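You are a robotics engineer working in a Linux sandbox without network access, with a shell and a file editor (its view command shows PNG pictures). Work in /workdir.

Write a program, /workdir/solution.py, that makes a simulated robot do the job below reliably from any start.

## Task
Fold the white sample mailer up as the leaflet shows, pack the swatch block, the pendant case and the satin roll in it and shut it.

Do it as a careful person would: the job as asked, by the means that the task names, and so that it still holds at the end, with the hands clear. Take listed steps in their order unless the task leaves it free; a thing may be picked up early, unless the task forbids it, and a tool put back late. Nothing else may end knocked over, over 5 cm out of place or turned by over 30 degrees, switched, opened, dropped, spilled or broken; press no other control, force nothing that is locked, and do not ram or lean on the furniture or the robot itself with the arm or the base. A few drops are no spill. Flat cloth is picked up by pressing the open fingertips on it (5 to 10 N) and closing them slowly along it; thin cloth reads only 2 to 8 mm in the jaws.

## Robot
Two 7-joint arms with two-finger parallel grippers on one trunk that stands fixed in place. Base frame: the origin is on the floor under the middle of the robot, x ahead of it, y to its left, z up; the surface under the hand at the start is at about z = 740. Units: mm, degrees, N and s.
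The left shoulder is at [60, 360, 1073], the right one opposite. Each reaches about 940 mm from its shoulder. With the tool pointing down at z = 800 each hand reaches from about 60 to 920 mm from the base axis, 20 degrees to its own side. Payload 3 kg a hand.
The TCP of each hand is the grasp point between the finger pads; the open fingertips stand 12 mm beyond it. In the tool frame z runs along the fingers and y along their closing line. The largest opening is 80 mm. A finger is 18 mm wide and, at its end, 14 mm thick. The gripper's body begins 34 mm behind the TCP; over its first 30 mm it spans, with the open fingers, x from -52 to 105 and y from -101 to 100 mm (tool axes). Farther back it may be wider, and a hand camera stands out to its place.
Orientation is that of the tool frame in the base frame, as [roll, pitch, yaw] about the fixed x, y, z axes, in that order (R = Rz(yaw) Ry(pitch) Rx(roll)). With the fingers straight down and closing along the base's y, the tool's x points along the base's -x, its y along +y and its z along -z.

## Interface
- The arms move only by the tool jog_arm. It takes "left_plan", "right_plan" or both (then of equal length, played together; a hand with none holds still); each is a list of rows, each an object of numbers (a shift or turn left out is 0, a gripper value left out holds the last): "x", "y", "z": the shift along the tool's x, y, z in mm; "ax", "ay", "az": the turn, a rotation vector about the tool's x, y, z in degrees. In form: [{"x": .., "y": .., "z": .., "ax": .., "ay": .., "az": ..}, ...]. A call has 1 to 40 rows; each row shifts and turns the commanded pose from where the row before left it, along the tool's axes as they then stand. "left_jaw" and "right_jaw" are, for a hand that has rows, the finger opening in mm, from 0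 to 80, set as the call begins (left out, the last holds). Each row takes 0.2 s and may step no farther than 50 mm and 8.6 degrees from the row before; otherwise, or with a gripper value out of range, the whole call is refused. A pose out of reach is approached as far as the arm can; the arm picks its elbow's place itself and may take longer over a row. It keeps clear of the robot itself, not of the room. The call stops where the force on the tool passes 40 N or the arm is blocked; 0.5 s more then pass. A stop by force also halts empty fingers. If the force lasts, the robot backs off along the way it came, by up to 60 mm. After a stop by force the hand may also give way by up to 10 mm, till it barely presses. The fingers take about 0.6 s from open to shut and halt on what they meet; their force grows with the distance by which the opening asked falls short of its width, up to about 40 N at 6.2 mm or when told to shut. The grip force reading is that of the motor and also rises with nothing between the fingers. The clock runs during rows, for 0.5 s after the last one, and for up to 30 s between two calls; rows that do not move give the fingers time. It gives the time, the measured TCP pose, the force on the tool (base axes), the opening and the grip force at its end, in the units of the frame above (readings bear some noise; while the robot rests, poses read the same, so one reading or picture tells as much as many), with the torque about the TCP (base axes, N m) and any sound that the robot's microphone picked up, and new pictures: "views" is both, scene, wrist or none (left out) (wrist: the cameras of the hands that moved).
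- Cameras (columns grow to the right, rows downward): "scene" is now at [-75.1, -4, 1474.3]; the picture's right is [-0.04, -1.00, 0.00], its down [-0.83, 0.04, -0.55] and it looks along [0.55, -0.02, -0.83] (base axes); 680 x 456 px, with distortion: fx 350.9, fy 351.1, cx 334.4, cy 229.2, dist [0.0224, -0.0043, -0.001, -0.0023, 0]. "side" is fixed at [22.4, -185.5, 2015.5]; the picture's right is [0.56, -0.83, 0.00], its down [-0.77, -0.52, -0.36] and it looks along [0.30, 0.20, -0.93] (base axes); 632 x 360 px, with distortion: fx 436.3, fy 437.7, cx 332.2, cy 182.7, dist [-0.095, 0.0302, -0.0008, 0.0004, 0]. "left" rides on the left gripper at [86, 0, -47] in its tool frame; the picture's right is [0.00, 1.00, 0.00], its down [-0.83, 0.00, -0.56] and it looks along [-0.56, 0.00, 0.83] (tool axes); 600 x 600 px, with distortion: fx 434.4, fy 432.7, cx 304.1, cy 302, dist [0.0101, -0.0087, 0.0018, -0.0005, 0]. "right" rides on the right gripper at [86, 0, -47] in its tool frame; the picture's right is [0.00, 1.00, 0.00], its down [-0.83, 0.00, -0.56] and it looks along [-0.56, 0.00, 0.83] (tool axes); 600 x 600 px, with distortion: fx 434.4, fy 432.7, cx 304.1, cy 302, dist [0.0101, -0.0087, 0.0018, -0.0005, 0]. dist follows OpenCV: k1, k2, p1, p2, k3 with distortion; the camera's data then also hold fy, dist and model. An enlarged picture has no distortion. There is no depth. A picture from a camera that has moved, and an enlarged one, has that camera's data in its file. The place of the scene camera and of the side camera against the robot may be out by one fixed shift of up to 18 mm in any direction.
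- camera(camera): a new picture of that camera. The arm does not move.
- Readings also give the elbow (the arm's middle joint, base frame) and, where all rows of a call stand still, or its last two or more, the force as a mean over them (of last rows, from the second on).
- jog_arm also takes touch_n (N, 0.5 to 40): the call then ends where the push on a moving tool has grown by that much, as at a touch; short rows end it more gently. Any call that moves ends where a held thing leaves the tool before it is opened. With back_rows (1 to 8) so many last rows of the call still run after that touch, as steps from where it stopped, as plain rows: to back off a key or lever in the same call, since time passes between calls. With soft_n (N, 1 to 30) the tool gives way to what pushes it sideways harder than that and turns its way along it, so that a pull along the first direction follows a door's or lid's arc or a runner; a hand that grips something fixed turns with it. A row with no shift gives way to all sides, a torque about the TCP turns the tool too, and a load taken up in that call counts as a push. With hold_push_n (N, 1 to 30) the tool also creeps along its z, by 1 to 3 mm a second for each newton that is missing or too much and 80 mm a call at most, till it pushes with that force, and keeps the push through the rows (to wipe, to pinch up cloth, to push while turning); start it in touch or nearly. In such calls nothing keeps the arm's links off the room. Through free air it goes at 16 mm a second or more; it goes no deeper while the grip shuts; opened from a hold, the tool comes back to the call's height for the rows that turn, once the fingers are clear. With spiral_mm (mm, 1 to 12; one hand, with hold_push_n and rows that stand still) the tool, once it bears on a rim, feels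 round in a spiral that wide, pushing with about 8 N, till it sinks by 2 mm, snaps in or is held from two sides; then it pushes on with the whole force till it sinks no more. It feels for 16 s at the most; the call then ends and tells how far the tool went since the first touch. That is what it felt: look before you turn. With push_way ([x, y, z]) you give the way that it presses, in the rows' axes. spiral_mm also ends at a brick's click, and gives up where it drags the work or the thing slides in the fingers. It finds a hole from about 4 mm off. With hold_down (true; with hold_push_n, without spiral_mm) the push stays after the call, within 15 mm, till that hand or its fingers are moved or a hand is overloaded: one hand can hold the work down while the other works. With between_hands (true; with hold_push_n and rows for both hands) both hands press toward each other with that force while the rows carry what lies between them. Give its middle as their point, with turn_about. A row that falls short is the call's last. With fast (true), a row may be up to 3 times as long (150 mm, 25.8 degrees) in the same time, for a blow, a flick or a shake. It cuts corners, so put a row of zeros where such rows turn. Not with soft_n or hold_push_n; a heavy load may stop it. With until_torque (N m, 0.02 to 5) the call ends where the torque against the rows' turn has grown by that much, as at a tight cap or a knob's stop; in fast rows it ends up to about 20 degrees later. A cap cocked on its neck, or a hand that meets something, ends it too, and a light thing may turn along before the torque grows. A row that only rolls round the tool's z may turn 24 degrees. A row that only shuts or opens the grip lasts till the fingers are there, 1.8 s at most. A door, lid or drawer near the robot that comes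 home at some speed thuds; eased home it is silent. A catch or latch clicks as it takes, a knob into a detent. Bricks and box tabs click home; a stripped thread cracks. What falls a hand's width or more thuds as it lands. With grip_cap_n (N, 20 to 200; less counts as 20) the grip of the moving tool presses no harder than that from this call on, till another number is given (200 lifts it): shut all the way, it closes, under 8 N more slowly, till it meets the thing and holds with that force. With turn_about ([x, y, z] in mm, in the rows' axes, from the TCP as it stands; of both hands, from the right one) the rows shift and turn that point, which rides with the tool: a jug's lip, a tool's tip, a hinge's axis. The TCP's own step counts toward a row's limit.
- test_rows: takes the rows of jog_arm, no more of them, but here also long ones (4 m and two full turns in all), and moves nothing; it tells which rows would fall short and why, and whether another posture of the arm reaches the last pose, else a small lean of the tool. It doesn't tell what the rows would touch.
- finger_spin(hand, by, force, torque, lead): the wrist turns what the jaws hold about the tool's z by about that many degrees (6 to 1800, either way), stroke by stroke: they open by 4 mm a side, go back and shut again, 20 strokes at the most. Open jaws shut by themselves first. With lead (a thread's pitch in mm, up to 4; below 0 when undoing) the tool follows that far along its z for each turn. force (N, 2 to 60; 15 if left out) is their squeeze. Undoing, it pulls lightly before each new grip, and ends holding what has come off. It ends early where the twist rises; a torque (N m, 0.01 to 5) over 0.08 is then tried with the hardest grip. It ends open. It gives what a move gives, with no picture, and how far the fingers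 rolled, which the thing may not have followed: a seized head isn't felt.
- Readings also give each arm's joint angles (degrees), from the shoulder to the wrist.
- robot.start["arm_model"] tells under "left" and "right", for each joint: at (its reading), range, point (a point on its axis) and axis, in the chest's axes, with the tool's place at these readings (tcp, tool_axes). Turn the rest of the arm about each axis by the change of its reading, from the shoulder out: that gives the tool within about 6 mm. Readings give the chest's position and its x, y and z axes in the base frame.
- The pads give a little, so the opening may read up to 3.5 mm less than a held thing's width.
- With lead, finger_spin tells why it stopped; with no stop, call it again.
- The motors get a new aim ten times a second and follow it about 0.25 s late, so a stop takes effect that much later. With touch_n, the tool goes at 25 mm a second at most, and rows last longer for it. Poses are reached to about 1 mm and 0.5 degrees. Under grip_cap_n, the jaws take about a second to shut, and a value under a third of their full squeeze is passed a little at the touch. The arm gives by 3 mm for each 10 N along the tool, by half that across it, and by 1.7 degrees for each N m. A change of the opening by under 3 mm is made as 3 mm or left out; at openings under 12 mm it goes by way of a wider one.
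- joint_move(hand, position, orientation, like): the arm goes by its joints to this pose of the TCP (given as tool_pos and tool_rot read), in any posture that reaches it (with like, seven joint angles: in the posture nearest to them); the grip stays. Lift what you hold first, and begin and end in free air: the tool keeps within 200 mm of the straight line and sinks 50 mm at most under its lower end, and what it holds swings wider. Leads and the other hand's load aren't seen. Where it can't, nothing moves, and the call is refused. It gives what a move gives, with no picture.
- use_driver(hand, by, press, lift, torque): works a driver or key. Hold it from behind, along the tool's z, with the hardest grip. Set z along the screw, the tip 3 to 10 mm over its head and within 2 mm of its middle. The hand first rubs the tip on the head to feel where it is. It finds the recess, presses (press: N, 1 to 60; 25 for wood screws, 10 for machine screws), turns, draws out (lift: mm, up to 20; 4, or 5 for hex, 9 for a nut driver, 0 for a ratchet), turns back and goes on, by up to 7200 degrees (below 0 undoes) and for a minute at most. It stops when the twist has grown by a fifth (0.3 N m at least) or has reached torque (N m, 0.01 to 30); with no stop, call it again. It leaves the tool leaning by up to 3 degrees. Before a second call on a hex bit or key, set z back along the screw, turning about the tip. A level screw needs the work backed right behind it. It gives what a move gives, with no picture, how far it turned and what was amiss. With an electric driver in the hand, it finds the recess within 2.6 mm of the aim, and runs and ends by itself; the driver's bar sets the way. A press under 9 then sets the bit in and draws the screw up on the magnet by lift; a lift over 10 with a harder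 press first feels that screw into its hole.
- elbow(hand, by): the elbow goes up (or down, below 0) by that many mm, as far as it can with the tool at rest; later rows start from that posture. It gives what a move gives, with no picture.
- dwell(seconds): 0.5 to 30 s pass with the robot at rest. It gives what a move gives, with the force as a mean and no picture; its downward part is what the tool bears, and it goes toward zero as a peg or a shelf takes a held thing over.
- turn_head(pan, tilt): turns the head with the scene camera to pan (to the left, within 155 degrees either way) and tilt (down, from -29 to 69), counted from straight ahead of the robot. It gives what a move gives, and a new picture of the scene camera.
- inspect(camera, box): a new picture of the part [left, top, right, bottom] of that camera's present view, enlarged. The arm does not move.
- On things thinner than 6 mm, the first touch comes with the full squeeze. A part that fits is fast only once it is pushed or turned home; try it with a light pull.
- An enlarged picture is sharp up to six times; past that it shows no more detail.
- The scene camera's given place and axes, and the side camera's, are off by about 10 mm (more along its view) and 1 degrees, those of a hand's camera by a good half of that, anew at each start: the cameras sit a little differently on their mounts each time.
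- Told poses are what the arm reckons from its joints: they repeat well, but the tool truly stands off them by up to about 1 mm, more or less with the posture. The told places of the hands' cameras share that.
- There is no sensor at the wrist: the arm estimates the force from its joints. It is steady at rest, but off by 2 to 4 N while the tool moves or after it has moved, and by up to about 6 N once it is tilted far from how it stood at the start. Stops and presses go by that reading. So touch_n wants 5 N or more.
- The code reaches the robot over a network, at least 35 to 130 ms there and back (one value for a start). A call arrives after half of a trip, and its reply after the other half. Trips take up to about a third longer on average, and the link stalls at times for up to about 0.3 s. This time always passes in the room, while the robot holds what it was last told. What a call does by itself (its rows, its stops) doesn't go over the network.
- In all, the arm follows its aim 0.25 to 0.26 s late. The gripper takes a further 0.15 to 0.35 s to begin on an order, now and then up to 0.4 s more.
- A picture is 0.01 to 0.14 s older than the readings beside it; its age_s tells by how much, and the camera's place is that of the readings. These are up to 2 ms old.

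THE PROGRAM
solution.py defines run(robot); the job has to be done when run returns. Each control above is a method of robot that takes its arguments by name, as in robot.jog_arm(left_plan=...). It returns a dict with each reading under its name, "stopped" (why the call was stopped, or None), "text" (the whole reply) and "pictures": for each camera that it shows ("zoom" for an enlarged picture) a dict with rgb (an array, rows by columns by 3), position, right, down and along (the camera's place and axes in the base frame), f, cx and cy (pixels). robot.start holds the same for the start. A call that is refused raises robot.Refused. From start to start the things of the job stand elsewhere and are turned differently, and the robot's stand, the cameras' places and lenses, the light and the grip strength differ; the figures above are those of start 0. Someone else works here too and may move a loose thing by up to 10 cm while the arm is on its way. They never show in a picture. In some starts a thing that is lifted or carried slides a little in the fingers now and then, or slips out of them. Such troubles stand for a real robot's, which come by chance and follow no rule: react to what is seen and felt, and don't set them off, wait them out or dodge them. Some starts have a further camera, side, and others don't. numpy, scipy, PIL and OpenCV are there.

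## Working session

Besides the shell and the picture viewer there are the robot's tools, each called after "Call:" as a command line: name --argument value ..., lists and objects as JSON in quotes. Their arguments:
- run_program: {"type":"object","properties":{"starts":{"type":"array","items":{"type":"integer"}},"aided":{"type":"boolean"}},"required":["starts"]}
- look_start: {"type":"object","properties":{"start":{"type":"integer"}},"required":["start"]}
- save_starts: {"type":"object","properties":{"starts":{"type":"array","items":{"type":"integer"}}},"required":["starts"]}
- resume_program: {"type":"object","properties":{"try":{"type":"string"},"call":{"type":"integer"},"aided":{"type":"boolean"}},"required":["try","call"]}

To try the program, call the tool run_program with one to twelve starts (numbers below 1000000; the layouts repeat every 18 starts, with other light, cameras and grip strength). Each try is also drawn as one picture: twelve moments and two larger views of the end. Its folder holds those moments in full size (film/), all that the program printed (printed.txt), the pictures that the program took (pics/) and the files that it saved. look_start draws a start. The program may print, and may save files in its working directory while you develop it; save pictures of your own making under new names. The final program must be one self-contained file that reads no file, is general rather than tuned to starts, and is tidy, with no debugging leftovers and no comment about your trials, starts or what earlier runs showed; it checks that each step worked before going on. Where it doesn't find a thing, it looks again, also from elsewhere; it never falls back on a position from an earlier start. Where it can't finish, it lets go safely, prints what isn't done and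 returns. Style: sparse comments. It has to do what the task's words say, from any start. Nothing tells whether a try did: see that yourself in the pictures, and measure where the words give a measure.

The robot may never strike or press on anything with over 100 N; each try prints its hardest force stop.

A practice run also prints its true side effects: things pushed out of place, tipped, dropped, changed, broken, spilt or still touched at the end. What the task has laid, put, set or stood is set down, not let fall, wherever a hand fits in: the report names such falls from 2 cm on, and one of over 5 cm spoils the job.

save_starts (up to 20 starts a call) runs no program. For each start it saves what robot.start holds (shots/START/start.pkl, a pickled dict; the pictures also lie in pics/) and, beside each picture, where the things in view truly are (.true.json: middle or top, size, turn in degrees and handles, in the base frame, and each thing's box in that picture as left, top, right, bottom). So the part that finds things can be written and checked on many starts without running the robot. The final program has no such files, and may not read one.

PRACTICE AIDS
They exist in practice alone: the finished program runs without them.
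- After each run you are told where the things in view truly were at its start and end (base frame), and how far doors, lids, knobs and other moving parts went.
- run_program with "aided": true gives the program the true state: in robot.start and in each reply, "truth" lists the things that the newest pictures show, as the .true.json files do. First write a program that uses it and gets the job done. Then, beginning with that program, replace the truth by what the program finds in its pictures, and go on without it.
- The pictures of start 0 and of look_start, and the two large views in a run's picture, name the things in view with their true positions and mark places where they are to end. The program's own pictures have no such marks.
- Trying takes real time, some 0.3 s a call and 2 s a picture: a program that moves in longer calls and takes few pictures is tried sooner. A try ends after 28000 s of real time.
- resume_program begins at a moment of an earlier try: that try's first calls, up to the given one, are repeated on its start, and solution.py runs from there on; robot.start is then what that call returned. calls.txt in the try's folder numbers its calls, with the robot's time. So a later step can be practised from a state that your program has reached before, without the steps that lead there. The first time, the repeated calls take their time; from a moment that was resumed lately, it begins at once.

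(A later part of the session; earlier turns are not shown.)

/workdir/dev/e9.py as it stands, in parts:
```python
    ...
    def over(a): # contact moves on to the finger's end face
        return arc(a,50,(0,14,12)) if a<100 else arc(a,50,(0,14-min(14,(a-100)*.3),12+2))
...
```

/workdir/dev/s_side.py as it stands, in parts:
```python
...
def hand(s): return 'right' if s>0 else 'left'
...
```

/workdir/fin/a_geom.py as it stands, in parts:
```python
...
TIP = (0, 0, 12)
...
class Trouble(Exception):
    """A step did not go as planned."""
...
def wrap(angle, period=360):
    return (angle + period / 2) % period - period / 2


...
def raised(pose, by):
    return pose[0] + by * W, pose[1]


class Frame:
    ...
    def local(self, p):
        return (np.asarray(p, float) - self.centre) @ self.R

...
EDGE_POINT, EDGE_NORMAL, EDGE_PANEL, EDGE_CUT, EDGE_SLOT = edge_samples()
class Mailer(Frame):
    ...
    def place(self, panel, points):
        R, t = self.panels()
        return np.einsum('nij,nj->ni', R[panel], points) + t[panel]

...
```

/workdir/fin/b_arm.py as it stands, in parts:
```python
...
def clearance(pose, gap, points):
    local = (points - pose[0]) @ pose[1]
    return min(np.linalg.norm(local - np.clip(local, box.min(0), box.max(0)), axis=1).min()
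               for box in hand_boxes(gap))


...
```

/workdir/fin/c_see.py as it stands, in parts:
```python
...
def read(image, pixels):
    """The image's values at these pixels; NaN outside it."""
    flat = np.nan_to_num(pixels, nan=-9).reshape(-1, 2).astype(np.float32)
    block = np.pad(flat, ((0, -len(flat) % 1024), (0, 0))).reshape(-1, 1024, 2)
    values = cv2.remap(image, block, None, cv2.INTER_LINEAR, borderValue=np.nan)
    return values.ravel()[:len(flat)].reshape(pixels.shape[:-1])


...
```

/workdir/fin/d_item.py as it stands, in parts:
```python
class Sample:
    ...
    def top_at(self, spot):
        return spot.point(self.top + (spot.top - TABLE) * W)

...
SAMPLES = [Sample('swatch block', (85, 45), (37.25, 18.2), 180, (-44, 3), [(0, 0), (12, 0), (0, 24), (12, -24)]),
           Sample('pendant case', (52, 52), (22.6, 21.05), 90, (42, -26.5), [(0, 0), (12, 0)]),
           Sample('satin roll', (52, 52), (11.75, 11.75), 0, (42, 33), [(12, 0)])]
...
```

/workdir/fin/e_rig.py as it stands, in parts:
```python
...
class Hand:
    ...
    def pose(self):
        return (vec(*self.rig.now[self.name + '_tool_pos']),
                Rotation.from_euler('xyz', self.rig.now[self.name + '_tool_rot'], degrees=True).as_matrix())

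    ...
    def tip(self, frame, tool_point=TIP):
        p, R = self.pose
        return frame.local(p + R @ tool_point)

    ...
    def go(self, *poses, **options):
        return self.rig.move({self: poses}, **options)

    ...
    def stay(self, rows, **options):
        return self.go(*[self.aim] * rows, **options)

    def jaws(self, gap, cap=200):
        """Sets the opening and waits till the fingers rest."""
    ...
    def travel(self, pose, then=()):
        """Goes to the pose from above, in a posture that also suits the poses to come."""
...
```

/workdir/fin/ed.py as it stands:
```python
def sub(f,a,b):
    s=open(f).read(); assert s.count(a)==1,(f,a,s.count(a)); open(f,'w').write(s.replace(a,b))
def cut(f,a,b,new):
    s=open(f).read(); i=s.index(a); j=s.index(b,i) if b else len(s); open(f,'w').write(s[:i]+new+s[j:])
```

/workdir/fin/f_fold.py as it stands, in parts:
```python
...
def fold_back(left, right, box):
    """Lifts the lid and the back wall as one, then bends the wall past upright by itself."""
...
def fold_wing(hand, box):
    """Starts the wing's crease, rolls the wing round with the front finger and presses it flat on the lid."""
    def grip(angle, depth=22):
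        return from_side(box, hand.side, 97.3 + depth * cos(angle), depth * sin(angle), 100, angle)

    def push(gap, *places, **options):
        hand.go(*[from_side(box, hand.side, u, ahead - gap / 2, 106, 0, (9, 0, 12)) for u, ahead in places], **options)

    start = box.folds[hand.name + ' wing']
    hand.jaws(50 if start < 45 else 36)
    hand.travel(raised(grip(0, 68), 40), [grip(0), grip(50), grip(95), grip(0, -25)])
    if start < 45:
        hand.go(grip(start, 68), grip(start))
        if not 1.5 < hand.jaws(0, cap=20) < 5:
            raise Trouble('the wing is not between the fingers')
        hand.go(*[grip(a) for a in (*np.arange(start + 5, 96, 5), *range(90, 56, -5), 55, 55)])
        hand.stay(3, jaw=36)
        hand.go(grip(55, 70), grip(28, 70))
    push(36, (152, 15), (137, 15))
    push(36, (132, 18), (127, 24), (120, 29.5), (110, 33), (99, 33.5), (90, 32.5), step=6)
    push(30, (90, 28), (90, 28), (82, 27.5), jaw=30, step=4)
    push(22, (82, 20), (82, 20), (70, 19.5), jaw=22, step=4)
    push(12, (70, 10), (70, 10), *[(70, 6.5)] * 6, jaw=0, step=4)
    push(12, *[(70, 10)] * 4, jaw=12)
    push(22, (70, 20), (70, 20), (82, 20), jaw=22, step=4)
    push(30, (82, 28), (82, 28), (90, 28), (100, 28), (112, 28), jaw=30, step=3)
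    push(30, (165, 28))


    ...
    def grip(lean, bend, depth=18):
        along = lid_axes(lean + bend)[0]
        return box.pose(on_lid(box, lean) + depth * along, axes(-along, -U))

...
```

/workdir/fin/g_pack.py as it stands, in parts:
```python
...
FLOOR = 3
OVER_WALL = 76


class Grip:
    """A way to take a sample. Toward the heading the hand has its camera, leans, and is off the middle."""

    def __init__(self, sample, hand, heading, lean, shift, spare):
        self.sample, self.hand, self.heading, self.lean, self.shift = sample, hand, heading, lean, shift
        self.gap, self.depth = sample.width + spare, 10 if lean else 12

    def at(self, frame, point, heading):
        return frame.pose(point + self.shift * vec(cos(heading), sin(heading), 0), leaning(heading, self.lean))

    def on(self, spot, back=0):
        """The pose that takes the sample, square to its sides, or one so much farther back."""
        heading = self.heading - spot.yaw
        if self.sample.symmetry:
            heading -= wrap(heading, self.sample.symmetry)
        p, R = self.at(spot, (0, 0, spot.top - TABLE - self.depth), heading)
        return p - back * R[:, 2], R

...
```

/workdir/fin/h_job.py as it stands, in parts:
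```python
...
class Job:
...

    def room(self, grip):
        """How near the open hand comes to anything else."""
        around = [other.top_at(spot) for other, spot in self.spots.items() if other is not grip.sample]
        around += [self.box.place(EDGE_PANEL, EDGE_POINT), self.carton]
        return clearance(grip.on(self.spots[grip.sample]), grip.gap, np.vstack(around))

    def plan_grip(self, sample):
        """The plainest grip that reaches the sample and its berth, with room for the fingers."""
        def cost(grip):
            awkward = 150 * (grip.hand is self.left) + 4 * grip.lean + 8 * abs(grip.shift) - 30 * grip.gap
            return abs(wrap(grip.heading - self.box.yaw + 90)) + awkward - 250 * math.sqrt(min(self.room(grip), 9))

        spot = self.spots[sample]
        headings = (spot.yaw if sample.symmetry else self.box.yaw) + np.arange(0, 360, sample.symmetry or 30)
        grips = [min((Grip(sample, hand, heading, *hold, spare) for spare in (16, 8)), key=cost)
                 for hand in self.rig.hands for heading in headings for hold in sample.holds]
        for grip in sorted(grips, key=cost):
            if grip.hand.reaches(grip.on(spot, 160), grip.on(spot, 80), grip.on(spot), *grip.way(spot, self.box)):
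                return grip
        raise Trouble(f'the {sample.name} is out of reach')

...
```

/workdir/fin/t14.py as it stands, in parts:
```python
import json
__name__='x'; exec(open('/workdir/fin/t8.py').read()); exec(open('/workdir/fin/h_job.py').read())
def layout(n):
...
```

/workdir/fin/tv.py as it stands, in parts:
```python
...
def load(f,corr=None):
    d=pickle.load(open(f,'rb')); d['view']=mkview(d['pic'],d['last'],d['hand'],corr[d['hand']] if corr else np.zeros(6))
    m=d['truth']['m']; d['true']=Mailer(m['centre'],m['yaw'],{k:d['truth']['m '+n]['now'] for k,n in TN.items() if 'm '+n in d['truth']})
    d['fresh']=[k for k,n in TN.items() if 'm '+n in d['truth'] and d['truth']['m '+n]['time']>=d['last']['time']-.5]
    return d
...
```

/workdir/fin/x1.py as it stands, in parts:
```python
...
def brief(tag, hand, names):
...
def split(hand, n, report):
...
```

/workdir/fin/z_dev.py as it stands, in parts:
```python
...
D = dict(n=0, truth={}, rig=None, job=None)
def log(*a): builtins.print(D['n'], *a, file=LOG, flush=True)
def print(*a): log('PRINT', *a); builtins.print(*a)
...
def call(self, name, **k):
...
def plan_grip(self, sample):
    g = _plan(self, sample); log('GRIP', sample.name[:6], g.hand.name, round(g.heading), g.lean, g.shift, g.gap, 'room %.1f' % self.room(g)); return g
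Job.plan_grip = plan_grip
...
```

Call:
resume_program --try "124_start4" --call 395 --aided true

```text
start 4: the program ran to its end; ended at 753 s after 38 calls; force stops 0; side effects: sample mailer flap is still touched; picture: runs/126_start4/film.png
truly, at the start (base frame, mm): white sample mailer middle [510.0, 163.0, 741.0], turned -108.0 degrees; swatch block middle [496.0, -192.0, 758.0], turned 135.0 degrees; white sample mailer inside top [514.0, 162.0, 743.0], turned -108.0 degrees; pendant case middle [559.0, -135.0, 758.0], turned 128.0 degrees; satin roll middle [622.0, -78.0, 758.0], turned 132.0 degrees; sample board middle [559.0, -135.0, 744.0], turned 132.0 degrees; white sample mailer left outer wall middle [551.0, 292.0, 741.0], turned to 0.0 degrees (shut 90.0, open 0.0); white sample mailer left wall top middle [560.0, 321.0, 741.0], turned to 0.0 degrees (shut 90.0, open 0.0); white sample mailer left inner wall middle [569.0, 349.0, 741.0], turned to 0.0 degrees (shut 90.0, open 0.0); white sample mailer left front ear middle [459.0, 323.0, 741.0], turned to -0.0 degrees (shut 90.0, open 0.0); white sample mailer left back ear middle [644.0, 265.0, 741.0], turned to 0.0 degrees (shut 90.0, open 0.0); white sample mailer right lid wing middle [663.0, -7.0, 741.0], turned to 0.0 degrees (shut 90.0, open 0.0); white sample mailer front wall middle [417.0, 193.0, 741.0], turned to 0.0 degrees (shut 90.0, open 0.0); white sample mailer right back ear middle [561.0, 4.0, 741.0], turned to 0.0 degrees (shut 90.0, open 0.0); white sample mailer back wall middle [604.0, 134.0, 741.0], turned to -0.0 degrees (shut 90.0, open 0.0); mailing box lid middle [945.0, -183.0, 900.0], turned to 25.8 degrees (shut 0.0, open 125.0)
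truly, at the end (base frame, mm): white sample mailer middle [500.0, 200.0, 742.0], turned -90.0 degrees; swatch block middle [502.0, 242.0, 752.0], turned 179.0 degrees; white sample mailer inside top [504.0, 200.0, 743.0], turned -90.0 degrees; pendant case middle [473.0, 158.0, 752.0], turned 89.0 degrees; satin roll middle [532.0, 158.0, 752.0], turned 133.0 degrees; white sample mailer tuck flap middle [624.0, 199.0, 949.0], turned to -0.3 degrees (shut 90.0, open 0.0); white sample mailer left lid wing middle [577.0, 295.0, 870.0], turned to 94.6 degrees (shut 90.0, open 0.0); white sample mailer right lid wing middle [594.0, 83.0, 864.0], turned to 0.2 degrees (shut 90.0, open 0.0); white sample mailer lid middle [594.0, 199.0, 861.0], turned to -18.5 degrees (shut 90.0, open 0.0); white sample mailer left wall top middle [500.0, 305.0, 794.0], turned to 93.5 degrees (shut 90.0, open 0.0); white sample mailer left back ear middle [540.0, 305.0, 767.0], turned to 89.6 degrees (shut 90.0, open 0.0); white sample mailer left outer wall middle [500.0, 308.0, 768.0], turned to 89.5 degrees (shut 90.0, open 0.0); white sample mailer left inner wall middle [500.0, 301.0, 768.0], turned to 85.7 degrees (shut 90.0, open 0.0); white sample mailer right wall top middle [499.0, 95.0, 794.0], turned to 92.9 degrees (shut 90.0, open 0.0); white sample mailer back wall middle [571.0, 199.0, 768.0], turned to 89.8 degrees (shut 90.0, open 0.0); white sample mailer right inner wall middle [499.0, 98.0, 768.0], turned to 86.4 degrees (shut 90.0, open 0.0)
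truly, parts that move: white sample mailer left outer wall turns from 90 (shut) to 0 (open) degrees: 0 at the start, 0 to 89.5 on the way, 89.5 at the end; white sample mailer left wall top turns from 90 (shut) to 0 (open) degrees: 0 at the start, 0 to 93.6 on the way, 93.5 at the end; white sample mailer left inner wall turns from 90 (shut) to 0 (open) degrees: 0 at the start, 0 to 85.7 on the way, 85.7 at the end; white sample mailer left front ear turns from 90 (shut) to 0 (open) degrees: -0 at the start, -0 to -0 on the way, -0 at the end; white sample mailer left back ear turns from 90 (shut) to 0 (open) degrees: 0 at the start, 0 to 89.6 on the way, 89.6 at the end; white sample mailer right lid wing turns from 90 (shut) to 0 (open) degrees: 0 at the start, 0 to 0.2 on the way, 0.2 at the end; white sample mailer front wall turns from 90 (shut) to 0 (open) degrees: 0 at the start, 0 to 89.7 on the way, 89.7 at the end; white sample mailer right back ear turns from 90 (shut) to 0 (open) degrees: 0 at the start, 0 to 89.6 on the way, 89.6 at the end
```

```bash
cd /workdir/fin; W=200 ./lg 1 . | paste - - | cut -c1-210
```

```text
== runs/126_start4 433 752.8 s jog_arm	395 > hold_lid right
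401 > fold_wing left	405 2 [-0.1, -18.5, 0.2] m [ 0.4 -0.4] [0.0, 1.0, -2.0] tip [-165.2, 104.5, 188.6] lag [0.0, -0.1, -0.4]
405    yaw 0.2 gap 49.9 2.9 [ 0. -3.  2.]	407 2 [-0.1, -18.5, 0.1] m [ 0.4 -0.4] [-0.0, 0.0, -1.0] tip [-119.3, 104.6, 149.2] lag [0.0, 0.0, 0.2]
407    yaw 0.2 gap 49.9 2.9 [-1. -3.  1.]	409 4 [0.3, -18.5, 0.0] m [ 0.4 -0.4] [-0.0, 1.0, -1.0] tip [-119.5, 104.5, 149.0] lag [-0.2, -0.1, -0.0]
409    yaw 0.2 gap 2.9 2.9 [-0. -4.  2.]	412 28 [55.5, -18.9, 0.2] m [-0.6  0.6] [-0.0, -2.0, -1.0] tip [-109.9, 88.0, 155.6] lag [0.0, 0.5, 0.9]
412    yaw -0.8 gap 2.9 2.6 [-0. -3.  1.]	414 3 [44.4, -18.8, 0.2] m [-0.6  0.6] [0.0, -1.0, -0.0] tip [-109.9, 88.0, 155.6] lag [0.0, 0.5, 0.9]
414    yaw -0.8 gap 35.9 2.6 [-1. -4.  1.]	416 2 [44.3, -18.7, -0.0] m [-0.6  1.6] [-0.0, -0.0, -1.0] tip [-158.9, 73.6, 160.6] lag [0.2, 0.1, 1.0]
416    yaw -0.8 gap 35.9 2.6 [-2. -2. -0.]	418 2 [44.3, -18.5, -0.2] m [-0.6  1.6] [0.0, 1.0, -1.0] tip [-141.5, 107.6, 146.5] lag [-0.2, 0.8, 0.3]
418    yaw -0.8 gap 35.9 2.6 [-2. -3.  1.]	420 6 [101.1, -18.4, -0.4] m [1.4 1.6] [-3.0, -0.0, -2.0] tip [-94.6, 91.1, 152.5] lag [-0.4, 0.8, 0.7]
420    yaw 0.2 gap 35.9 2.9 [-1. -3.  0.]	422 3 [117.7, -18.4, -0.4] m [1.4 1.6] [-2.0, -0.0, -2.0] tip [-86.3, 92.7, 151.7] lag [-0.1, 0.6, 0.5]
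422    yaw 0.2 gap 30.2 2.9 [-0. -3.  0.]	424 3 [143.0, -18.3, -0.6] m [2.4 1.6] [-2.0, -1.0, -2.0] tip [-74.5, 96.2, 151.1] lag [-0.3, 0.3, 1.2]
424    yaw 0.2 gap 23.1 2.9 [ 0. -3.  0.]	426 8 [172.0, -18.6, -0.1] m [1.4 1.6] [-1.0, -2.0, 0.0] tip [-74.1, 103.3, 148.2] lag [0.1, -0.1, 0.9]
426    yaw 0.2 gap 5.5 2.9 [ 1. -1.  1.]	428 4 [162.6, -18.6, -0.3] m [1.4 0.6] [-2.0, 1.0, -2.0] tip [-74.5, 100.7, 149.3] lag [-0.3, 0.6, 0.8]
428    yaw 0.2 gap 10.9 2.9 [ 0. -4. -1.]	430 3 [128.9, -18.5, -0.3] m [0.4 1.6] [1.0, -0.0, -2.0] tip [-85.9, 95.5, 150.7] lag [0.3, 0.2, 0.6]
430    yaw 0.2 gap 22.1 2.9 [-2. -4.  1.]	432 5 [94.6, -18.6, -0.3] m [0.4 1.6] [-0.0, -0.0, -2.0] tip [-116.0, 91.9, 151.5] lag [0.2, 0.3, 0.1]
432    yaw 0.2 gap 30.2 2.9 [-2. -4.  1.]	
```

```bash
cd /workdir/fin; cat > /tmp/e.py <<'EOF'
from ed import *
cut('f_fold.py',"    start = box.folds[hand.name + ' wing']","    push(36, (132, 18)","""    start = box.folds[hand.name + ' wing']
    hand.jaws(50 if start < 45 else 36)
    hand.travel(raised(grip(0, 68), 40), [grip(0), grip(40), grip(75), grip(0, -25)])
    if start < 45:
        hand.go(grip(start, 68), grip(start))
        if not 1.5 < hand.jaws(0, cap=20) < 5:
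            raise Trouble('the wing is not between the fingers')
        hand.go(*[grip(a) for a in (*np.linspace(start, 75, 16), *range(70, 41, -5), 42, 42)])
        hand.stay(3, jaw=36)
        hand.go(grip(42, 68), grip(20, 68))
    push(36, (152, 12), (137, 12))
""")
sub('f_fold.py',"push(36, (132, 18), (127, 24)","push(36, (132, 16.5), (127, 23)")
EOF
PYTHONPATH=. python3 /tmp/e.py; cd ..; sed -n 296,302p runs/124_start11/calls.txt; grep -E "^(29[0-9]|30[0-9]|38[0-9]|37[0-9]) " runs/124_start11/log.txt | cut -c1-170; grep -E "^(35[6-9]|36[0-9]|37[0-9]) " runs/124_start4/log.txt | cut -c1-170; cd fin; grep -n "pack \|pick" ../runs/124_start11/states.txt | cut -c1-20
```

```text
296 561.0 s camera
297 562.3 s jog_arm
298 562.4 s camera
299 564.5 s jog_arm
300 565.6 s jog_arm
301 567.9 s jog_arm
302 569.3 s jog_arm
291 > pack_all
291 > carry 215 -95
291 > pack swatch block
292 GRIP swatch right 95 12 0 61 room 5.6
298 > pick
301 PRINT Backing out: something is in the way of taking the swatch block
306 FIT left q0.70 [464. 219.] -98 mv [-1.  1.] err [ 0.5 -0.8] -0.6 lid -16/-16 Lt 89/94 Rt 89/93
306 SPOT swatch [ 533. -130.] top 766  box [337. 115.] err [-3.   0.6] -1 a 0
307 > carry 215 -95
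307 > pack swatch block
308 GRIP swatch right 98 0 0 61 room 3.7
370 FIT left q0.70 [464. 219.] -98 mv [ 0. -0.] err [ 0.4 -1.2] -0.6 lid -16/-16 Lt 89/94
370 SPOT swatch [ 533. -131.] top 766  box [337. 115.] err [-3.3  0.5] -1 a 0
370 SPOT pendan [431. 182.] top 764  box [ 41. -27.] err [-1.7  0.5] 3 a -1
370 SPOT satin  [489. 174.] top 767  box [41. 31.] err [-3.   0.7] 6 a 0
371 > carry 215 -95
371 > pack swatch block
372 GRIP swatch right 95 12 0 61 room 5.6
378 > pick
381 PRINT Backing out: something is in the way of taking the swatch block
386 FIT left q0.71 [464. 219.] -98 mv [0. 0.] err [ 0.4 -1.1] -0.6 lid -16/-16 Lt 89/94
386 SPOT swatch [ 533. -131.] top 766  box [337. 115.] err [-3.1  0.5] -1 a 0
386 SPOT pendan [431. 181.] top 764  box [ 41. -27.] err [-1.5  0.5] 3 a -1
386 SPOT satin  [489. 174.] top 766  box [41. 31.] err [-2.8  0.5] 5 a -0
387 > carry 215 -95
387 > pack swatch block
388 GRIP swatch right 95 12 0 61 room 5.6
356 GRIP satin  right 180 12 0 68 room 32.6
362 > pick
365 PRINT Backing out: something is in the way of taking the satin roll
370 FIT left q0.85 [498. 200.] -90 mv [-0. -0.] err [-0.4  0.6] -0.3 lid -18/-18 Lt 89/94
370 SPOT swatch [501. 242.] top 764  box [-42.   3.] err [ 0.7 -0.1] 3 a -0
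370 SPOT pendan [472. 159.] top 764  box [ 42. -25.] err [0.3 1. ] 3 a 0
370 SPOT satin  [600. -96.] top 766  box [296. 104.] err [1.2 0.5] -1 a -0
371 > carry 200 -90
371 > pack satin roll
372 GRIP satin  right 180 12 0 68 room 51.9
378 > pick
23:291 pack {"box": 
24:298 pick {"box": 
26:307 pack {"box": 
27:314 pick {"box": 
29:323 pack {"box": 
30:330 pick {"box": 
33:347 pack {"box": 
34:354 pick {"box": 
37:371 pack {"box": 
38:378 pick {"box": 
40:387 pack {"box": 
41:394 pick {"box": 
```

```bash
cd /workdir/fin; cp x_common.py x1.py; cat >> x1.py <<'EOF'
def run(robot):
    j = Job(robot); left, right, box = j.left, j.right, j.box
    s = SAMPLES[0]; spot = j.spots[s]; grip = Grip(s, right, 95, 12, 0, 16); grasp = grip.on(spot)
    def r(t): log(t, j.rig.now['right_force'], j.rig.now['right_torque'], spot.local(right.pose[0] + right.pose[1] @ TIP), j.rig.now['right_joint angles'], j.rig.now['text'][:200].replace('\n', ' ') if j.rig.now.get('stopped') else '')
    r('start'); right.jaws(grip.gap); r('jaws')
    right.go(raised(grasp, 48), step=45); r('48')
    right.go(grasp, step=5, touch_n=10); r('touch')
    right.stay(3); r('stay')
    j.rig.call('camera', camera='scene'); j.rig.call('camera', camera='right')
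EOF
./mk run=124_start11 at=pick extra=x1.py; cd ..; ls runs/124_start4/pics | awk -F_ '$1>=350 && $1<=380' | grep png | tr '\n' ' '; cat dev/pk.py
```

```text
resume 124_start11 298
351_scene.png 355_right.png 357_right.png 364_scene.png 373_left.png 375_scene.png 379_right.png import sys,pickle
from PIL import Image
fs=sys.argv[2:]; H=int(sys.argv[1]); im=[Image.fromarray(pickle.load(open(f,'rb'))['pic']['rgb']).resize((H,H)) for f in fs]
n=len(im); c=n if n<=3 else (n+1)//2 if n<=8 else 4
o=Image.new('RGB',(H*c,H*((n+c-1)//c)))
for i,m in enumerate(im): o.paste(m,(i%c*H,i//c*H))
o.save('/workdir/pics/a.png')
```

Call:
resume_program --try "124_start11" --call 298 --aided true

```text
start 11: the program ran to its end; ended at 569 s after 6 calls; force stops 1, the hardest at 40 N; side effects: none; picture: runs/127_start11/film.png
truly, at the start (base frame, mm): white sample mailer middle [411.0, 187.0, 741.0], turned -75.0 degrees; swatch block middle [536.0, -131.0, 758.0], turned -83.0 degrees; white sample mailer inside top [415.0, 188.0, 743.0], turned -75.0 degrees; pendant case middle [451.0, -137.0, 758.0], turned -90.0 degrees; satin roll middle [366.0, -144.0, 758.0], turned -86.0 degrees; white sample mailer back wall middle [506.0, 212.0, 741.0], turned to -0.0 degrees (shut 90.0, open 0.0); white sample mailer lid middle [599.0, 236.0, 741.0], turned to 0.0 degrees (shut 90.0, open 0.0); white sample mailer left back ear middle [470.0, 344.0, 741.0], turned to 0.0 degrees (shut 90.0, open 0.0); white sample mailer left outer wall middle [377.0, 318.0, 741.0], turned to 0.0 degrees (shut 90.0, open 0.0); white sample mailer right back ear middle [539.0, 79.0, 741.0], turned to 0.0 degrees (shut 90.0, open 0.0); white sample mailer right outer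 wall middle [445.0, 57.0, 741.0], turned to 0.0 degrees (shut 90.0, open 0.0); white sample mailer front wall middle [316.0, 163.0, 741.0], turned to 0.0 degrees (shut 90.0, open 0.0); sample board middle [451.0, -137.0, 744.0], turned -86.0 degrees; white sample mailer left wall top middle [369.0, 347.0, 741.0], turned to 0.0 degrees (shut 90.0, open 0.0); white sample mailer left lid wing middle [573.0, 350.0, 741.0], turned to 0.0 degrees (shut 90.0, open 0.0); white sample mailer right lid wing middle [631.0, 124.0, 741.0], turned to 0.0 degrees (shut 90.0, open 0.0)
truly, at the end (base frame, mm): white sample mailer middle [465.0, 219.0, 741.0], turned -97.0 degrees; swatch block middle [536.0, -131.0, 758.0], turned -83.0 degrees; white sample mailer inside top [469.0, 219.0, 743.0], turned -97.0 degrees; pendant case middle [451.0, -137.0, 758.0], turned -90.0 degrees; satin roll middle [366.0, -144.0, 758.0], turned -86.0 degrees; sample board middle [451.0, -137.0, 744.0], turned -86.0 degrees; white sample mailer right lid wing middle [544.0, 92.0, 864.0], turned to 0.2 degrees (shut 90.0, open 0.0); white sample mailer right back ear middle [492.0, 110.0, 767.0], turned to 89.6 degrees (shut 90.0, open 0.0); white sample mailer right outer wall middle [452.0, 112.0, 768.0], turned to 89.5 degrees (shut 90.0, open 0.0); white sample mailer right wall top middle [452.0, 115.0, 794.0], turned to 93.1 degrees (shut 90.0, open 0.0); white sample mailer right inner wall middle [453.0, 119.0, 768.0], turned to 86.1 degrees (shut 90.0, open 0.0); mailing box middle [799.0, -272.0, 781.0], turned 90.0 degrees; mailing box lid middle [796.0, -272.0, 901.0], turned to 26.1 degrees (shut 0.0, open 125.0); white sample mailer back wall middle [537.0, 210.0, 768.0], turned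 to 89.1 degrees (shut 90.0, open 0.0); white sample mailer lid middle [558.0, 208.0, 861.0], turned to -16.4 degrees (shut 90.0, open 0.0); white sample mailer tuck flap middle [585.0, 204.0, 950.0], turned to -1.0 degrees (shut 90.0, open 0.0)
truly, parts that move: white sample mailer back wall turns from 90 (shut) to 0 (open) degrees: -0 at the start, -0 to 133.3 on the way, 89.1 at the end; white sample mailer lid turns from 90 (shut) to 0 (open) degrees: 0 at the start, -32.4 to 25.8 on the way, -16.4 at the end; white sample mailer left back ear turns from 90 (shut) to 0 (open) degrees: 0 at the start, -0.9 to 169.5 on the way, 89.6 at the end; white sample mailer left outer wall turns from 90 (shut) to 0 (open) degrees: 0 at the start, 0 to 90.5 on the way, 89.5 at the end; white sample mailer right back ear turns from 90 (shut) to 0 (open) degrees: 0 at the start, -0.9 to 169.8 on the way, 89.6 at the end; white sample mailer right outer wall turns from 90 (shut) to 0 (open) degrees: 0 at the start, -0.1 to 90.6 on the way, 89.5 at the end; white sample mailer front wall turns from 90 (shut) to 0 (open) degrees: 0 at the start, 0 to 134.9 on the way, 89.5 at the end; white sample mailer left wall top turns from 90 (shut) to 0 (open) degrees: 0 at the start, 0 to 98.9 on the way, 93.5 at the end
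```

```bash
cd /workdir/fin; W=400 ./lg 1 .; ls ../runs/127*/pics
```

```text
== runs/127_start11 304 569.3 s camera
298 start [-0.1, -1.2, -1.1] [0.37, 0.26, -0.07] [ 20.7  -0.4 115.2] [74.4, 25.8, -43.7, 126.1, 10.2, 40.7, 107.7] 
299 jaws [-0.1, -1.2, -1.0] [0.37, 0.26, -0.07] [ 20.7  -0.3 115.3] [74.4, 25.8, -43.7, 126.1, 10.2, 40.7, 107.7] 
300 48 [-1.7, -1.4, -0.1] [0.48, -0.03, -0.01] [ 1.1  0.5 65.1] [68.8, 31.1, -38.7, 127.4, 15.2, 33.9, 103.3] 
301 touch [-0.2, -2.9, -1.7] [0.56, 0.04, 0.0] [ 0.1 -0.6 32.2] [66.2, 35.4, -35.2, 126.8, 18.1, 29.2, 102.3] time: 567.8 left_tool_pos: [380.6, 580.1, 1100.0] left_tool_rot: [180.0, 0.2, 179.9] left_force: [2.2, 1.3, -0.7] left_torque: [-0.19, 0.3, 0.17] left_finger_gap: 79.9 left_grasp_force: 0.0 left_joint
302 stay [0.9, -0.9, -1.1] [0.25, 0.16, -0.03] [ 0.9 -0.2 32.4] [65.9, 35.4, -35.1, 126.4, 18.1, 30.2, 102.1] 
343_right.json
343_right.png
349_scene.json
349_scene.png
350_right.json
350_right.png
```

```bash
cd /workdir/fin; cat >> x1.py <<'EOF'
def run(robot):
    j = Job(robot); left, right, box = j.left, j.right, j.box
    s = SAMPLES[0]; spot = j.spots[s]; grip = Grip(s, right, 95, 12, 0, 16); grasp = grip.on(spot)
    def r(t): log(t, j.rig.now['right_force'], spot.local(right.pose[0] + right.pose[1] @ TIP), j.rig.now.get('stopped'))
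    r('start'); right.jaws(grip.gap); r('jaws')
    for k in range(3):
        right.go(raised(grasp, 48), step=45); r('48')
        right.go(grasp, step=5, touch_n=10); r('touch')
    right.go(raised(grasp, 48), step=45)
    for h in (25, 20, 15, 12, 9, 6, 3, 0): right.go(raised(grasp, h)); r(h)
    for k in range(2):
        right.go(raised(grasp, 25), step=45); r('25')
        right.go(grasp, step=4, touch_n=10); r('touch')
EOF
./mk run=124_start11 at=pick extra=x1.py; python3 - <<'EOF'
from PIL import Image
a=Image.open('/workdir/runs/127_start11/pics/349_scene.png'); b=Image.open('/workdir/runs/127_start11/pics/350_right.png').resize((456,456))
o=Image.new('RGB',(1136,456)); o.paste(a,(0,0)); o.paste(b,(680,0)); o.save('/workdir/pics/a.png')
EOF
```

```text
resume 124_start11 298
```

Call:
resume_program --try "124_start11" --call 298 --aided true

```text
start 11: the program ran to its end; ended at 588 s after 20 calls; force stops 0; side effects: none; picture: runs/128_start11/film.png
truly, at the start (base frame, mm): white sample mailer middle [411.0, 187.0, 741.0], turned -75.0 degrees; swatch block middle [536.0, -131.0, 758.0], turned -83.0 degrees; white sample mailer inside top [415.0, 188.0, 743.0], turned -75.0 degrees; pendant case middle [451.0, -137.0, 758.0], turned -90.0 degrees; satin roll middle [366.0, -144.0, 758.0], turned -86.0 degrees; white sample mailer back wall middle [506.0, 212.0, 741.0], turned to -0.0 degrees (shut 90.0, open 0.0); white sample mailer lid middle [599.0, 236.0, 741.0], turned to 0.0 degrees (shut 90.0, open 0.0); white sample mailer left back ear middle [470.0, 344.0, 741.0], turned to 0.0 degrees (shut 90.0, open 0.0); white sample mailer left outer wall middle [377.0, 318.0, 741.0], turned to 0.0 degrees (shut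 90.0, open 0.0); white sample mailer right back ear middle [539.0, 79.0, 741.0], turned to 0.0 degrees (shut 90.0, open 0.0); white sample mailer right outer wall middle [445.0, 57.0, 741.0], turned to 0.0 degrees (shut 90.0, open 0.0); white sample mailer front wall middle [316.0, 163.0, 741.0], turned to 0.0 degrees (shut 90.0, open 0.0); sample board middle [451.0, -137.0, 744.0], turned -86.0 degrees; white sample mailer left wall top middle [369.0, 347.0, 741.0], turned to 0.0 degrees (shut 90.0, open 0.0); white sample mailer left lid wing middle [573.0, 350.0, 741.0], turned to 0.0 degrees (shut 90.0, open 0.0); white sample mailer right lid wing middle [631.0, 124.0, 741.0], turned to 0.0 degrees (shut 90.0, open 0.0)
truly, at the end (base frame, mm): white sample mailer middle [465.0, 219.0, 741.0], turned -97.0 degrees; swatch block middle [536.0, -131.0, 758.0], turned -83.0 degrees; white sample mailer inside top [469.0, 219.0, 743.0], turned -97.0 degrees; pendant case middle [451.0, -137.0, 758.0], turned -90.0 degrees; satin roll middle [366.0, -144.0, 758.0], turned -86.0 degrees; sample board middle [451.0, -137.0, 744.0], turned -86.0 degrees; white sample mailer right lid wing middle [544.0, 92.0, 864.0], turned to 0.2 degrees (shut 90.0, open 0.0); white sample mailer right outer wall middle [452.0, 112.0, 768.0], turned to 89.5 degrees (shut 90.0, open 0.0); white sample mailer right wall top middle [452.0, 115.0, 794.0], turned to 93.1 degrees (shut 90.0, open 0.0); white sample mailer right inner wall middle [453.0, 119.0, 768.0], turned to 86.1 degrees (shut 90.0, open 0.0); mailing box middle [802.0, -272.0, 781.0], turned 89.0 degrees; mailing box lid middle [797.0, -272.0, 905.0], turned to 27.5 degrees (shut 0.0, open 125.0); white sample mailer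 back wall middle [537.0, 210.0, 768.0], turned to 89.1 degrees (shut 90.0, open 0.0); white sample mailer lid middle [558.0, 208.0, 861.0], turned to -16.4 degrees (shut 90.0, open 0.0); white sample mailer tuck flap middle [585.0, 204.0, 950.0], turned to -1.0 degrees (shut 90.0, open 0.0); white sample mailer front wall middle [394.0, 228.0, 768.0], turned to 89.5 degrees (shut 90.0, open 0.0)
truly, parts that move: white sample mailer back wall turns from 90 (shut) to 0 (open) degrees: -0 at the start, -0 to 89.1 on the way, 89.1 at the end; white sample mailer lid turns from 90 (shut) to 0 (open) degrees: 0 at the start, -16.4 to 0 on the way, -16.4 at the end; white sample mailer left back ear turns from 90 (shut) to 0 (open) degrees: 0 at the start, 0 to 0 on the way, 0 at the end; white sample mailer left outer wall turns from 90 (shut) to 0 (open) degrees: 0 at the start, 0 to 0 on the way, 0 at the end; white sample mailer right back ear turns from 90 (shut) to 0 (open) degrees: 0 at the start, 0 to 0 on the way, 0 at the end; white sample mailer right outer wall turns from 90 (shut) to 0 (open) degrees: 0 at the start, 0 to 89.5 on the way, 89.5 at the end; white sample mailer front wall turns from 90 (shut) to 0 (open) degrees: 0 at the start, 0 to 89.5 on the way, 89.5 at the end; white sample mailer left wall top turns from 90 (shut) to 0 (open) degrees: 0 at the start, 0 to 0 on the way, 0 at the end
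```

```bash
cd /workdir/fin; W=300 ./lg 1 .
```

```text
== runs/128_start11 318 588.2 s jog_arm
298 start [-0.1, -1.2, -1.1] [ 20.9  -0.2 115.2] None
299 jaws [-0.1, -1.2, -1.0] [ 20.9  -0.1 115.3] None
300 48 [-1.3, -1.1, 0.3] [-0.1 -0.5 65.1] None
301 touch [0.5, -2.8, -1.7] [-0.4 -1.2 32.9] stopped in row 9 (right hand): the force on the tool changed by as much as was asked; the commanded pose now lies on the row's line, as far along as the tool got
302 48 [0.4, -1.9, -2.4] [ 0.5  0.6 65.2] None
303 touch [-1.6, -0.4, -1.0] [ 1.1  0.8 31.6] stopped in row 9 (right hand): the force on the tool changed by as much as was asked; the commanded pose now lies on the row's line, as far along as the tool got
304 48 [-0.7, -1.4, -0.6] [-0.4 -0.2 63.9] None
305 touch [0.0, -2.5, -1.2] [-0.4 -0.  29.7] stopped in row 10 (right hand): the force on the tool changed by as much as was asked; the commanded pose now lies on the row's line, as far along as the tool got
307 25 [-0.2, -1.3, -1.1] [-0.3  0.3 41.9] None
308 20 [0.1, -1.6, -1.8] [-0.6  0.2 37.4] None
309 15 [-0.7, -1.3, 1.1] [-0.3  0.3 32.5] None
310 12 [-0.7, -2.3, 3.8] [ 0.2 -0.5 30.9] None
311 9 [-0.5, -1.4, -0.4] [-0.8  1.  26.2] None
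312 6 [-0.3, -1.9, -0.4] [-0.6  0.2 23.2] None
313 3 [-0.2, -2.0, -0.2] [-0.4 -0.1 20.8] None
314 0 [-0.4, -2.0, 0.3] [-0.5  0.1 17.2] None
315 25 [-0.9, -1.3, -1.6] [ 0.1  0.3 42.6] None
316 touch [0.6, -1.6, -0.2] [-0.6  0.2 17.1] None
317 25 [0.5, -2.4, -0.7] [-0.7  0.6 42.8] None
318 touch [-0.3, -0.5, -1.1] [-1.   0.1 17.6] None
```

View /workdir/pics/a.png

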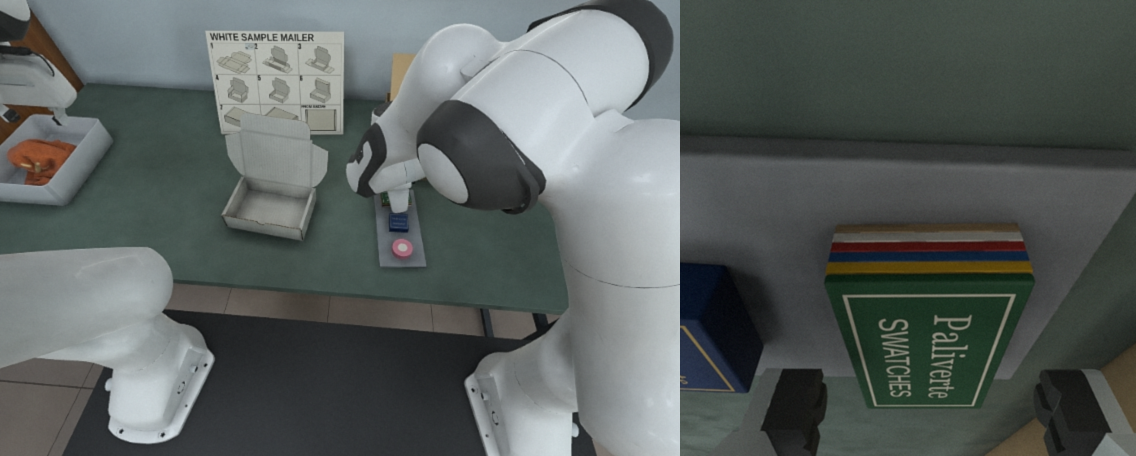

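```bash
cd /workdir/fin; cat > t20.py <<'EOF'
exec(open('/workdir/fin/tv.py').read())
import json
def true(n):
    T={}
    for f in glob.glob(f'/workdir/shots/{n}/pics/*.true.json'):
        d=json.load(open(f))
        for t in (d if isinstance(d,list) else d.get('things',d)): T[t['name']]=t
    return T
for n in range(18):
    T=true(n); print(n,[(k[8:],np.round(T[k]['centre']).tolist(),T[k].get('size'),T[k].get('yaw')) for k in T if k.startswith('mailing')] )
for n in (3,4,6,9,11,12):
    L=open(f'/workdir/runs/124_start{n}/states.txt').readline().split(' ',2); c=np.array(json.loads(L[2])['carton']); 
    print(n,cv2.approxPolyDP(c.astype(np.float32),8,True)[:,0].tolist())
EOF
python3 t20.py | cut -c1-250; ls ../runs/124_start11/pics | head -20 | grep png
```

```text
0 []
1 [('box lid', [688.0, -374.0, 900.0], None, None), ('box', [690.0, -374.0, 781.0], [350.0, 330.0, 82.0], 93.0)]
2 [('box lid', [744.0, -187.0, 900.0], None, None), ('box', [741.0, -187.0, 781.0], [350.0, 330.0, 82.0], -83.0)]
3 [('box lid', [797.0, -336.0, 900.0], None, None)]
4 [('box lid', [945.0, -183.0, 900.0], None, None)]
5 [('box lid', [782.0, -315.0, 900.0], None, None), ('box', [785.0, -315.0, 781.0], [350.0, 330.0, 82.0], 89.0)]
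6 [('box lid', [787.0, -341.0, 900.0], None, None)]
7 [('box lid', [762.0, -216.0, 900.0], None, None), ('box', [763.0, -214.0, 781.0], [350.0, 330.0, 82.0], 166.0)]
8 []
9 []
10 [('box lid', [718.0, -389.0, 900.0], None, None)]
11 []
12 []
13 [('box lid', [759.0, -417.0, 900.0], None, None)]
14 []
15 []
16 [('box lid', [826.0, -323.0, 900.0], None, None)]
17 [('box lid', [864.0, -320.0, 900.0], None, None)]
3 [[1381.0, -316.0], [1076.0, -214.0], [650.0, -158.0], [640.0, -166.0], [609.0, -470.0], [709.0, -529.0], [1059.0, -560.0], [1379.0, -332.0]]
4 [[1491.0, -44.0], [1175.0, 1.0], [766.0, -54.0], [755.0, -62.0], [815.0, -363.0], [927.0, -408.0], [1266.0, -325.0], [1472.0, -105.0], [1493.0, -72.0]]
6 [[1367.0, -696.0], [1359.0, -517.0], [1317.0, -232.0], [1030.0, -168.0], [909.0, -157.0], [617.0, -200.0], [650.0, -514.0], [674.0, -549.0], [721.0, -583.0], [801.0, -609.0]]
9 [[1474.0, -940.0], [1490.0, -444.0], [1093.0, -323.0], [951.0, -303.0], [705.0, -295.0], [691.0, -650.0], [772.0, -721.0], [837.0, -749.0], [1432.0, -936.0]]
11 [[1380.0, -165.0], [965.0, -112.0], [653.0, -110.0], [647.0, -453.0], [726.0, -508.0], [1375.0, -648.0], [1389.0, -366.0]]
12 [[899.0, -796.0], [996.0, -557.0], [1017.0, -311.0], [637.0, -230.0], [571.0, -558.0], [638.0, -619.0]]
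000_left.png
000_right.png
000_scene.png
000_side.png
005_scene.png
008_right.png
011_right.png
017_left.png
019_left.png
022_scene.png
```

```bash
cd /workdir/fin; cat > /tmp/e.py <<'EOF'
from ed import *
cut('g_pack.py',"class Grip:","    def at(self, frame",'''class Grip:
    """A way to take a sample. Toward the heading the hand has its camera, leans, and is shifted off the middle.
    If it comes down aside of the sample, the closing fingers draw that over."""

    def __init__(self, sample, hand, heading, lean, shift, spare, aside):
        self.sample, self.hand, self.heading = sample, hand, heading
        self.lean, self.shift, self.aside = lean, shift, aside
        self.gap, self.depth = sample.width + spare, 10 if lean else 12

''')
sub('g_pack.py',"return p - back * R[:, 2], R","return p + R @ (0, self.aside, -back), R")
sub('g_pack.py',"OVER_WALL = 76\n","OVER_WALL = 76\nOPENINGS = [(16, 0), (8, 0), (16, -5), (16, 5), (28, -11), (28, 11)]\n")
cut('h_job.py',"    def room(self, grip):","        spot = self.spots[sample]\n        headings",'''    def room(self, grip):
        """How near the open hand comes to anything else. The carton's bounds are only rough."""
        grasp = grip.on(self.spots[grip.sample])
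        around = [other.top_at(spot) for other, spot in self.spots.items() if other is not grip.sample]
        around = np.vstack([self.box.place(EDGE_PANEL, EDGE_POINT), *around])
        return min(clearance(grasp, grip.gap, around), clearance(grasp, grip.gap, self.carton) / 4, 8)

    def plan_grip(self, sample):
        """The plainest grip that reaches the sample and its berth, with room for the fingers."""
        def cost(grip):
            awkward = (abs(wrap(grip.heading - self.box.yaw + 90)) + 150 * (grip.hand is self.left) + 4 * grip.lean
                       + 8 * abs(grip.shift) + 12 * abs(grip.aside) + 240 * (grip.gap < sample.width + 16))
            return awkward - 250 * math.sqrt(self.room(grip))

''')
sub('h_job.py',"Grip(sample, hand, heading, *hold, spare) for spare in (16, 8)","Grip(sample, hand, heading, *hold, *opening) for opening in OPENINGS")
sub('z_dev.py',"g.shift, g.gap,","g.shift, g.gap, g.aside,")
EOF
PYTHONPATH=. python3 /tmp/e.py
cp x_common.py x1.py; cat >> x1.py <<'EOF'
def run(robot):
    j = Job(robot); left, right, box = j.left, j.right, j.box
    go = left.go; n = [0]
    def g(*p, **k):
        n[0] += 1; tag = n[0]
        if len(p) in (3, 4, 8) and left.tip(box)[2] > 60:
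            for q in p:
                r = go(q, **k); a = len(D['truth']); L = 'leant' in j.rig.now['text']
                brief(tag, left, ['back', 'lid', 'tuck'])
            return r
        return go(*p, **k)
    left.go = g
    fold_back(left, right, box)
EOF
./mk run=124_start12 at=fold_back extra=x1.py
```

```text
resume 124_start12 75
```

```bash
cd /workdir/fin; cp x_common.py x1.py; cat >> x1.py <<'EOF'
def run(robot):
    j = Job(robot); left, right, box = j.left, j.right, j.box
    go = left.go; n = [0]
    def g(*p, **k):
        n[0] += 1; tag = n[0]
        if len(p) in (3, 4, 8) and left.tip(box)[2] > 20 and left.pose[0][2] < 1000 and n[0] > 12:
            for q in p:
                r = go(q, **k); L = 'leant' in j.rig.now['text']
                log(tag, len(p), left.tip(box), j.rig.now['left_joint angles'], j.rig.now['left_elbow'])
                if L: j.rig.call('camera', camera='scene'); brief('  ', right, ['back', 'lid', 'tuck'])
            return r
        return go(*p, **k)
    left.go = g
    fold_back(left, right, box)
EOF
./mk run=124_start12 at=fold_back extra=x1.py
```

```text
resume 124_start12 75
```

Call:
resume_program --try "124_start12" --call 75 --aided true

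```text
start 12: the program ran to its end; ended at 203 s after 46 calls; force stops 0; side effects: none; picture: runs/129_start12/film.png
truly, at the start (base frame, mm): white sample mailer middle [392.0, 53.0, 741.0], turned -113.0 degrees; swatch block middle [328.0, -416.0, 758.0], turned 140.0 degrees; white sample mailer inside top [395.0, 51.0, 743.0], turned -113.0 degrees; pendant case middle [385.0, -353.0, 758.0], turned 133.0 degrees; satin roll middle [443.0, -291.0, 758.0], turned 137.0 degrees; white sample mailer back wall middle [482.0, 15.0, 741.0], turned to -0.0 degrees (shut 90.0, open 0.0); white sample mailer lid middle [571.0, -23.0, 741.0], turned to 0.0 degrees (shut 90.0, open 0.0); white sample mailer right back ear middle [428.0, -111.0, 741.0], turned to 0.0 degrees (shut 90.0, open 0.0); white sample mailer right lid wing middle [528.0, -131.0, 741.0], turned to 0.0 degrees (shut 90.0, open 0.0); white sample mailer right outer wall middle [339.0, -71.0, 741.0], turned to 0.0 degrees (shut 90.0, open 0.0); white sample mailer left back ear middle [534.0, 141.0, 741.0], turned to 0.0 degrees (shut 90.0, open 0.0); white sample mailer left lid wing middle [619.0, 83.0, 741.0], turned to 0.0 degrees (shut 90.0, open 0.0); white sample mailer tuck flap middle [656.0, -59.0, 741.0], turned to 0.0 degrees (shut 90.0, open 0.0); white sample mailer right wall top middle [327.0, -99.0, 741.0], turned to 0.0 degrees (shut 90.0, open 0.0); sample board middle [385.0, -353.0, 744.0], turned 137.0 degrees; white sample mailer right inner wall middle [316.0, -126.0, 741.0], turned to 0.0 degrees (shut 90.0, open 0.0)
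truly, at the end (base frame, mm): white sample mailer middle [462.0, 99.0, 741.0], turned -15.0 degrees; swatch block middle [328.0, -416.0, 758.0], turned 140.0 degrees; white sample mailer inside top [463.0, 103.0, 743.0], turned -15.0 degrees; pendant case middle [385.0, -353.0, 758.0], turned 133.0 degrees; satin roll middle [443.0, -291.0, 758.0], turned 137.0 degrees; white sample mailer tuck flap middle [501.0, 241.0, 943.0], turned to -0.9 degrees (shut 90.0, open 0.0); white sample mailer front wall middle [441.0, 24.0, 767.0], turned to 76.5 degrees (shut 90.0, open 0.0); white sample mailer lid middle [493.0, 209.0, 857.0], turned to -0.6 degrees (shut 90.0, open 0.0); white sample mailer left front ear middle [309.0, 60.0, 766.0], turned to -1.1 degrees (shut 90.0, open 0.0); white sample mailer left lid wing middle [381.0, 241.0, 860.0], turned to 0.2 degrees (shut 90.0, open 0.0); white sample mailer right lid wing middle [605.0, 179.0, 860.0], turned to 0.0 degrees (shut 90.0, open 0.0); white sample mailer back wall middle [484.0, 177.0, 767.0], turned to 69.9 degrees (shut 90.0, open 0.0); white sample mailer left outer wall middle [332.0, 135.0, 742.0], turned to 0.0 degrees (shut 90.0, open 0.0); white sample mailer right front ear middle [573.0, -13.0, 766.0], turned to -1.0 degrees (shut 90.0, open 0.0); white sample mailer left wall top middle [303.0, 143.0, 742.0], turned to -0.0 degrees (shut 90.0, open 0.0); white sample mailer left back ear middle [352.0, 213.0, 765.0], turned to -1.3 degrees (shut 90.0, open 0.0)
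truly, parts that move: white sample mailer back wall turns from 90 (shut) to 0 (open) degrees: -0 at the start, -0 to 134.5 on the way, 69.9 at the end; white sample mailer lid turns from 90 (shut) to 0 (open) degrees: 0 at the start, -22.4 to 35.2 on the way, -0.6 at the end; white sample mailer right back ear turns from 90 (shut) to 0 (open) degrees: 0 at the start, -1.7 to 0 on the way, -1.7 at the end; white sample mailer right lid wing turns from 90 (shut) to 0 (open) degrees: 0 at the start, 0 to 0 on the way, 0 at the end; white sample mailer right outer wall turns from 90 (shut) to 0 (open) degrees: 0 at the start, 0 to 0.1 on the way, 0.1 at the end; white sample mailer left back ear turns from 90 (shut) to 0 (open) degrees: 0 at the start, -1.7 to 0.2 on the way, -1.3 at the end; white sample mailer left lid wing turns from 90 (shut) to 0 (open) degrees: 0 at the start, 0 to 0.2 on the way, 0.2 at the end; white sample mailer tuck flap turns from 90 (shut) to 0 (open) degrees: 0 at the start, -0.9 to 4.2 on the way, -0.9 at the end
```

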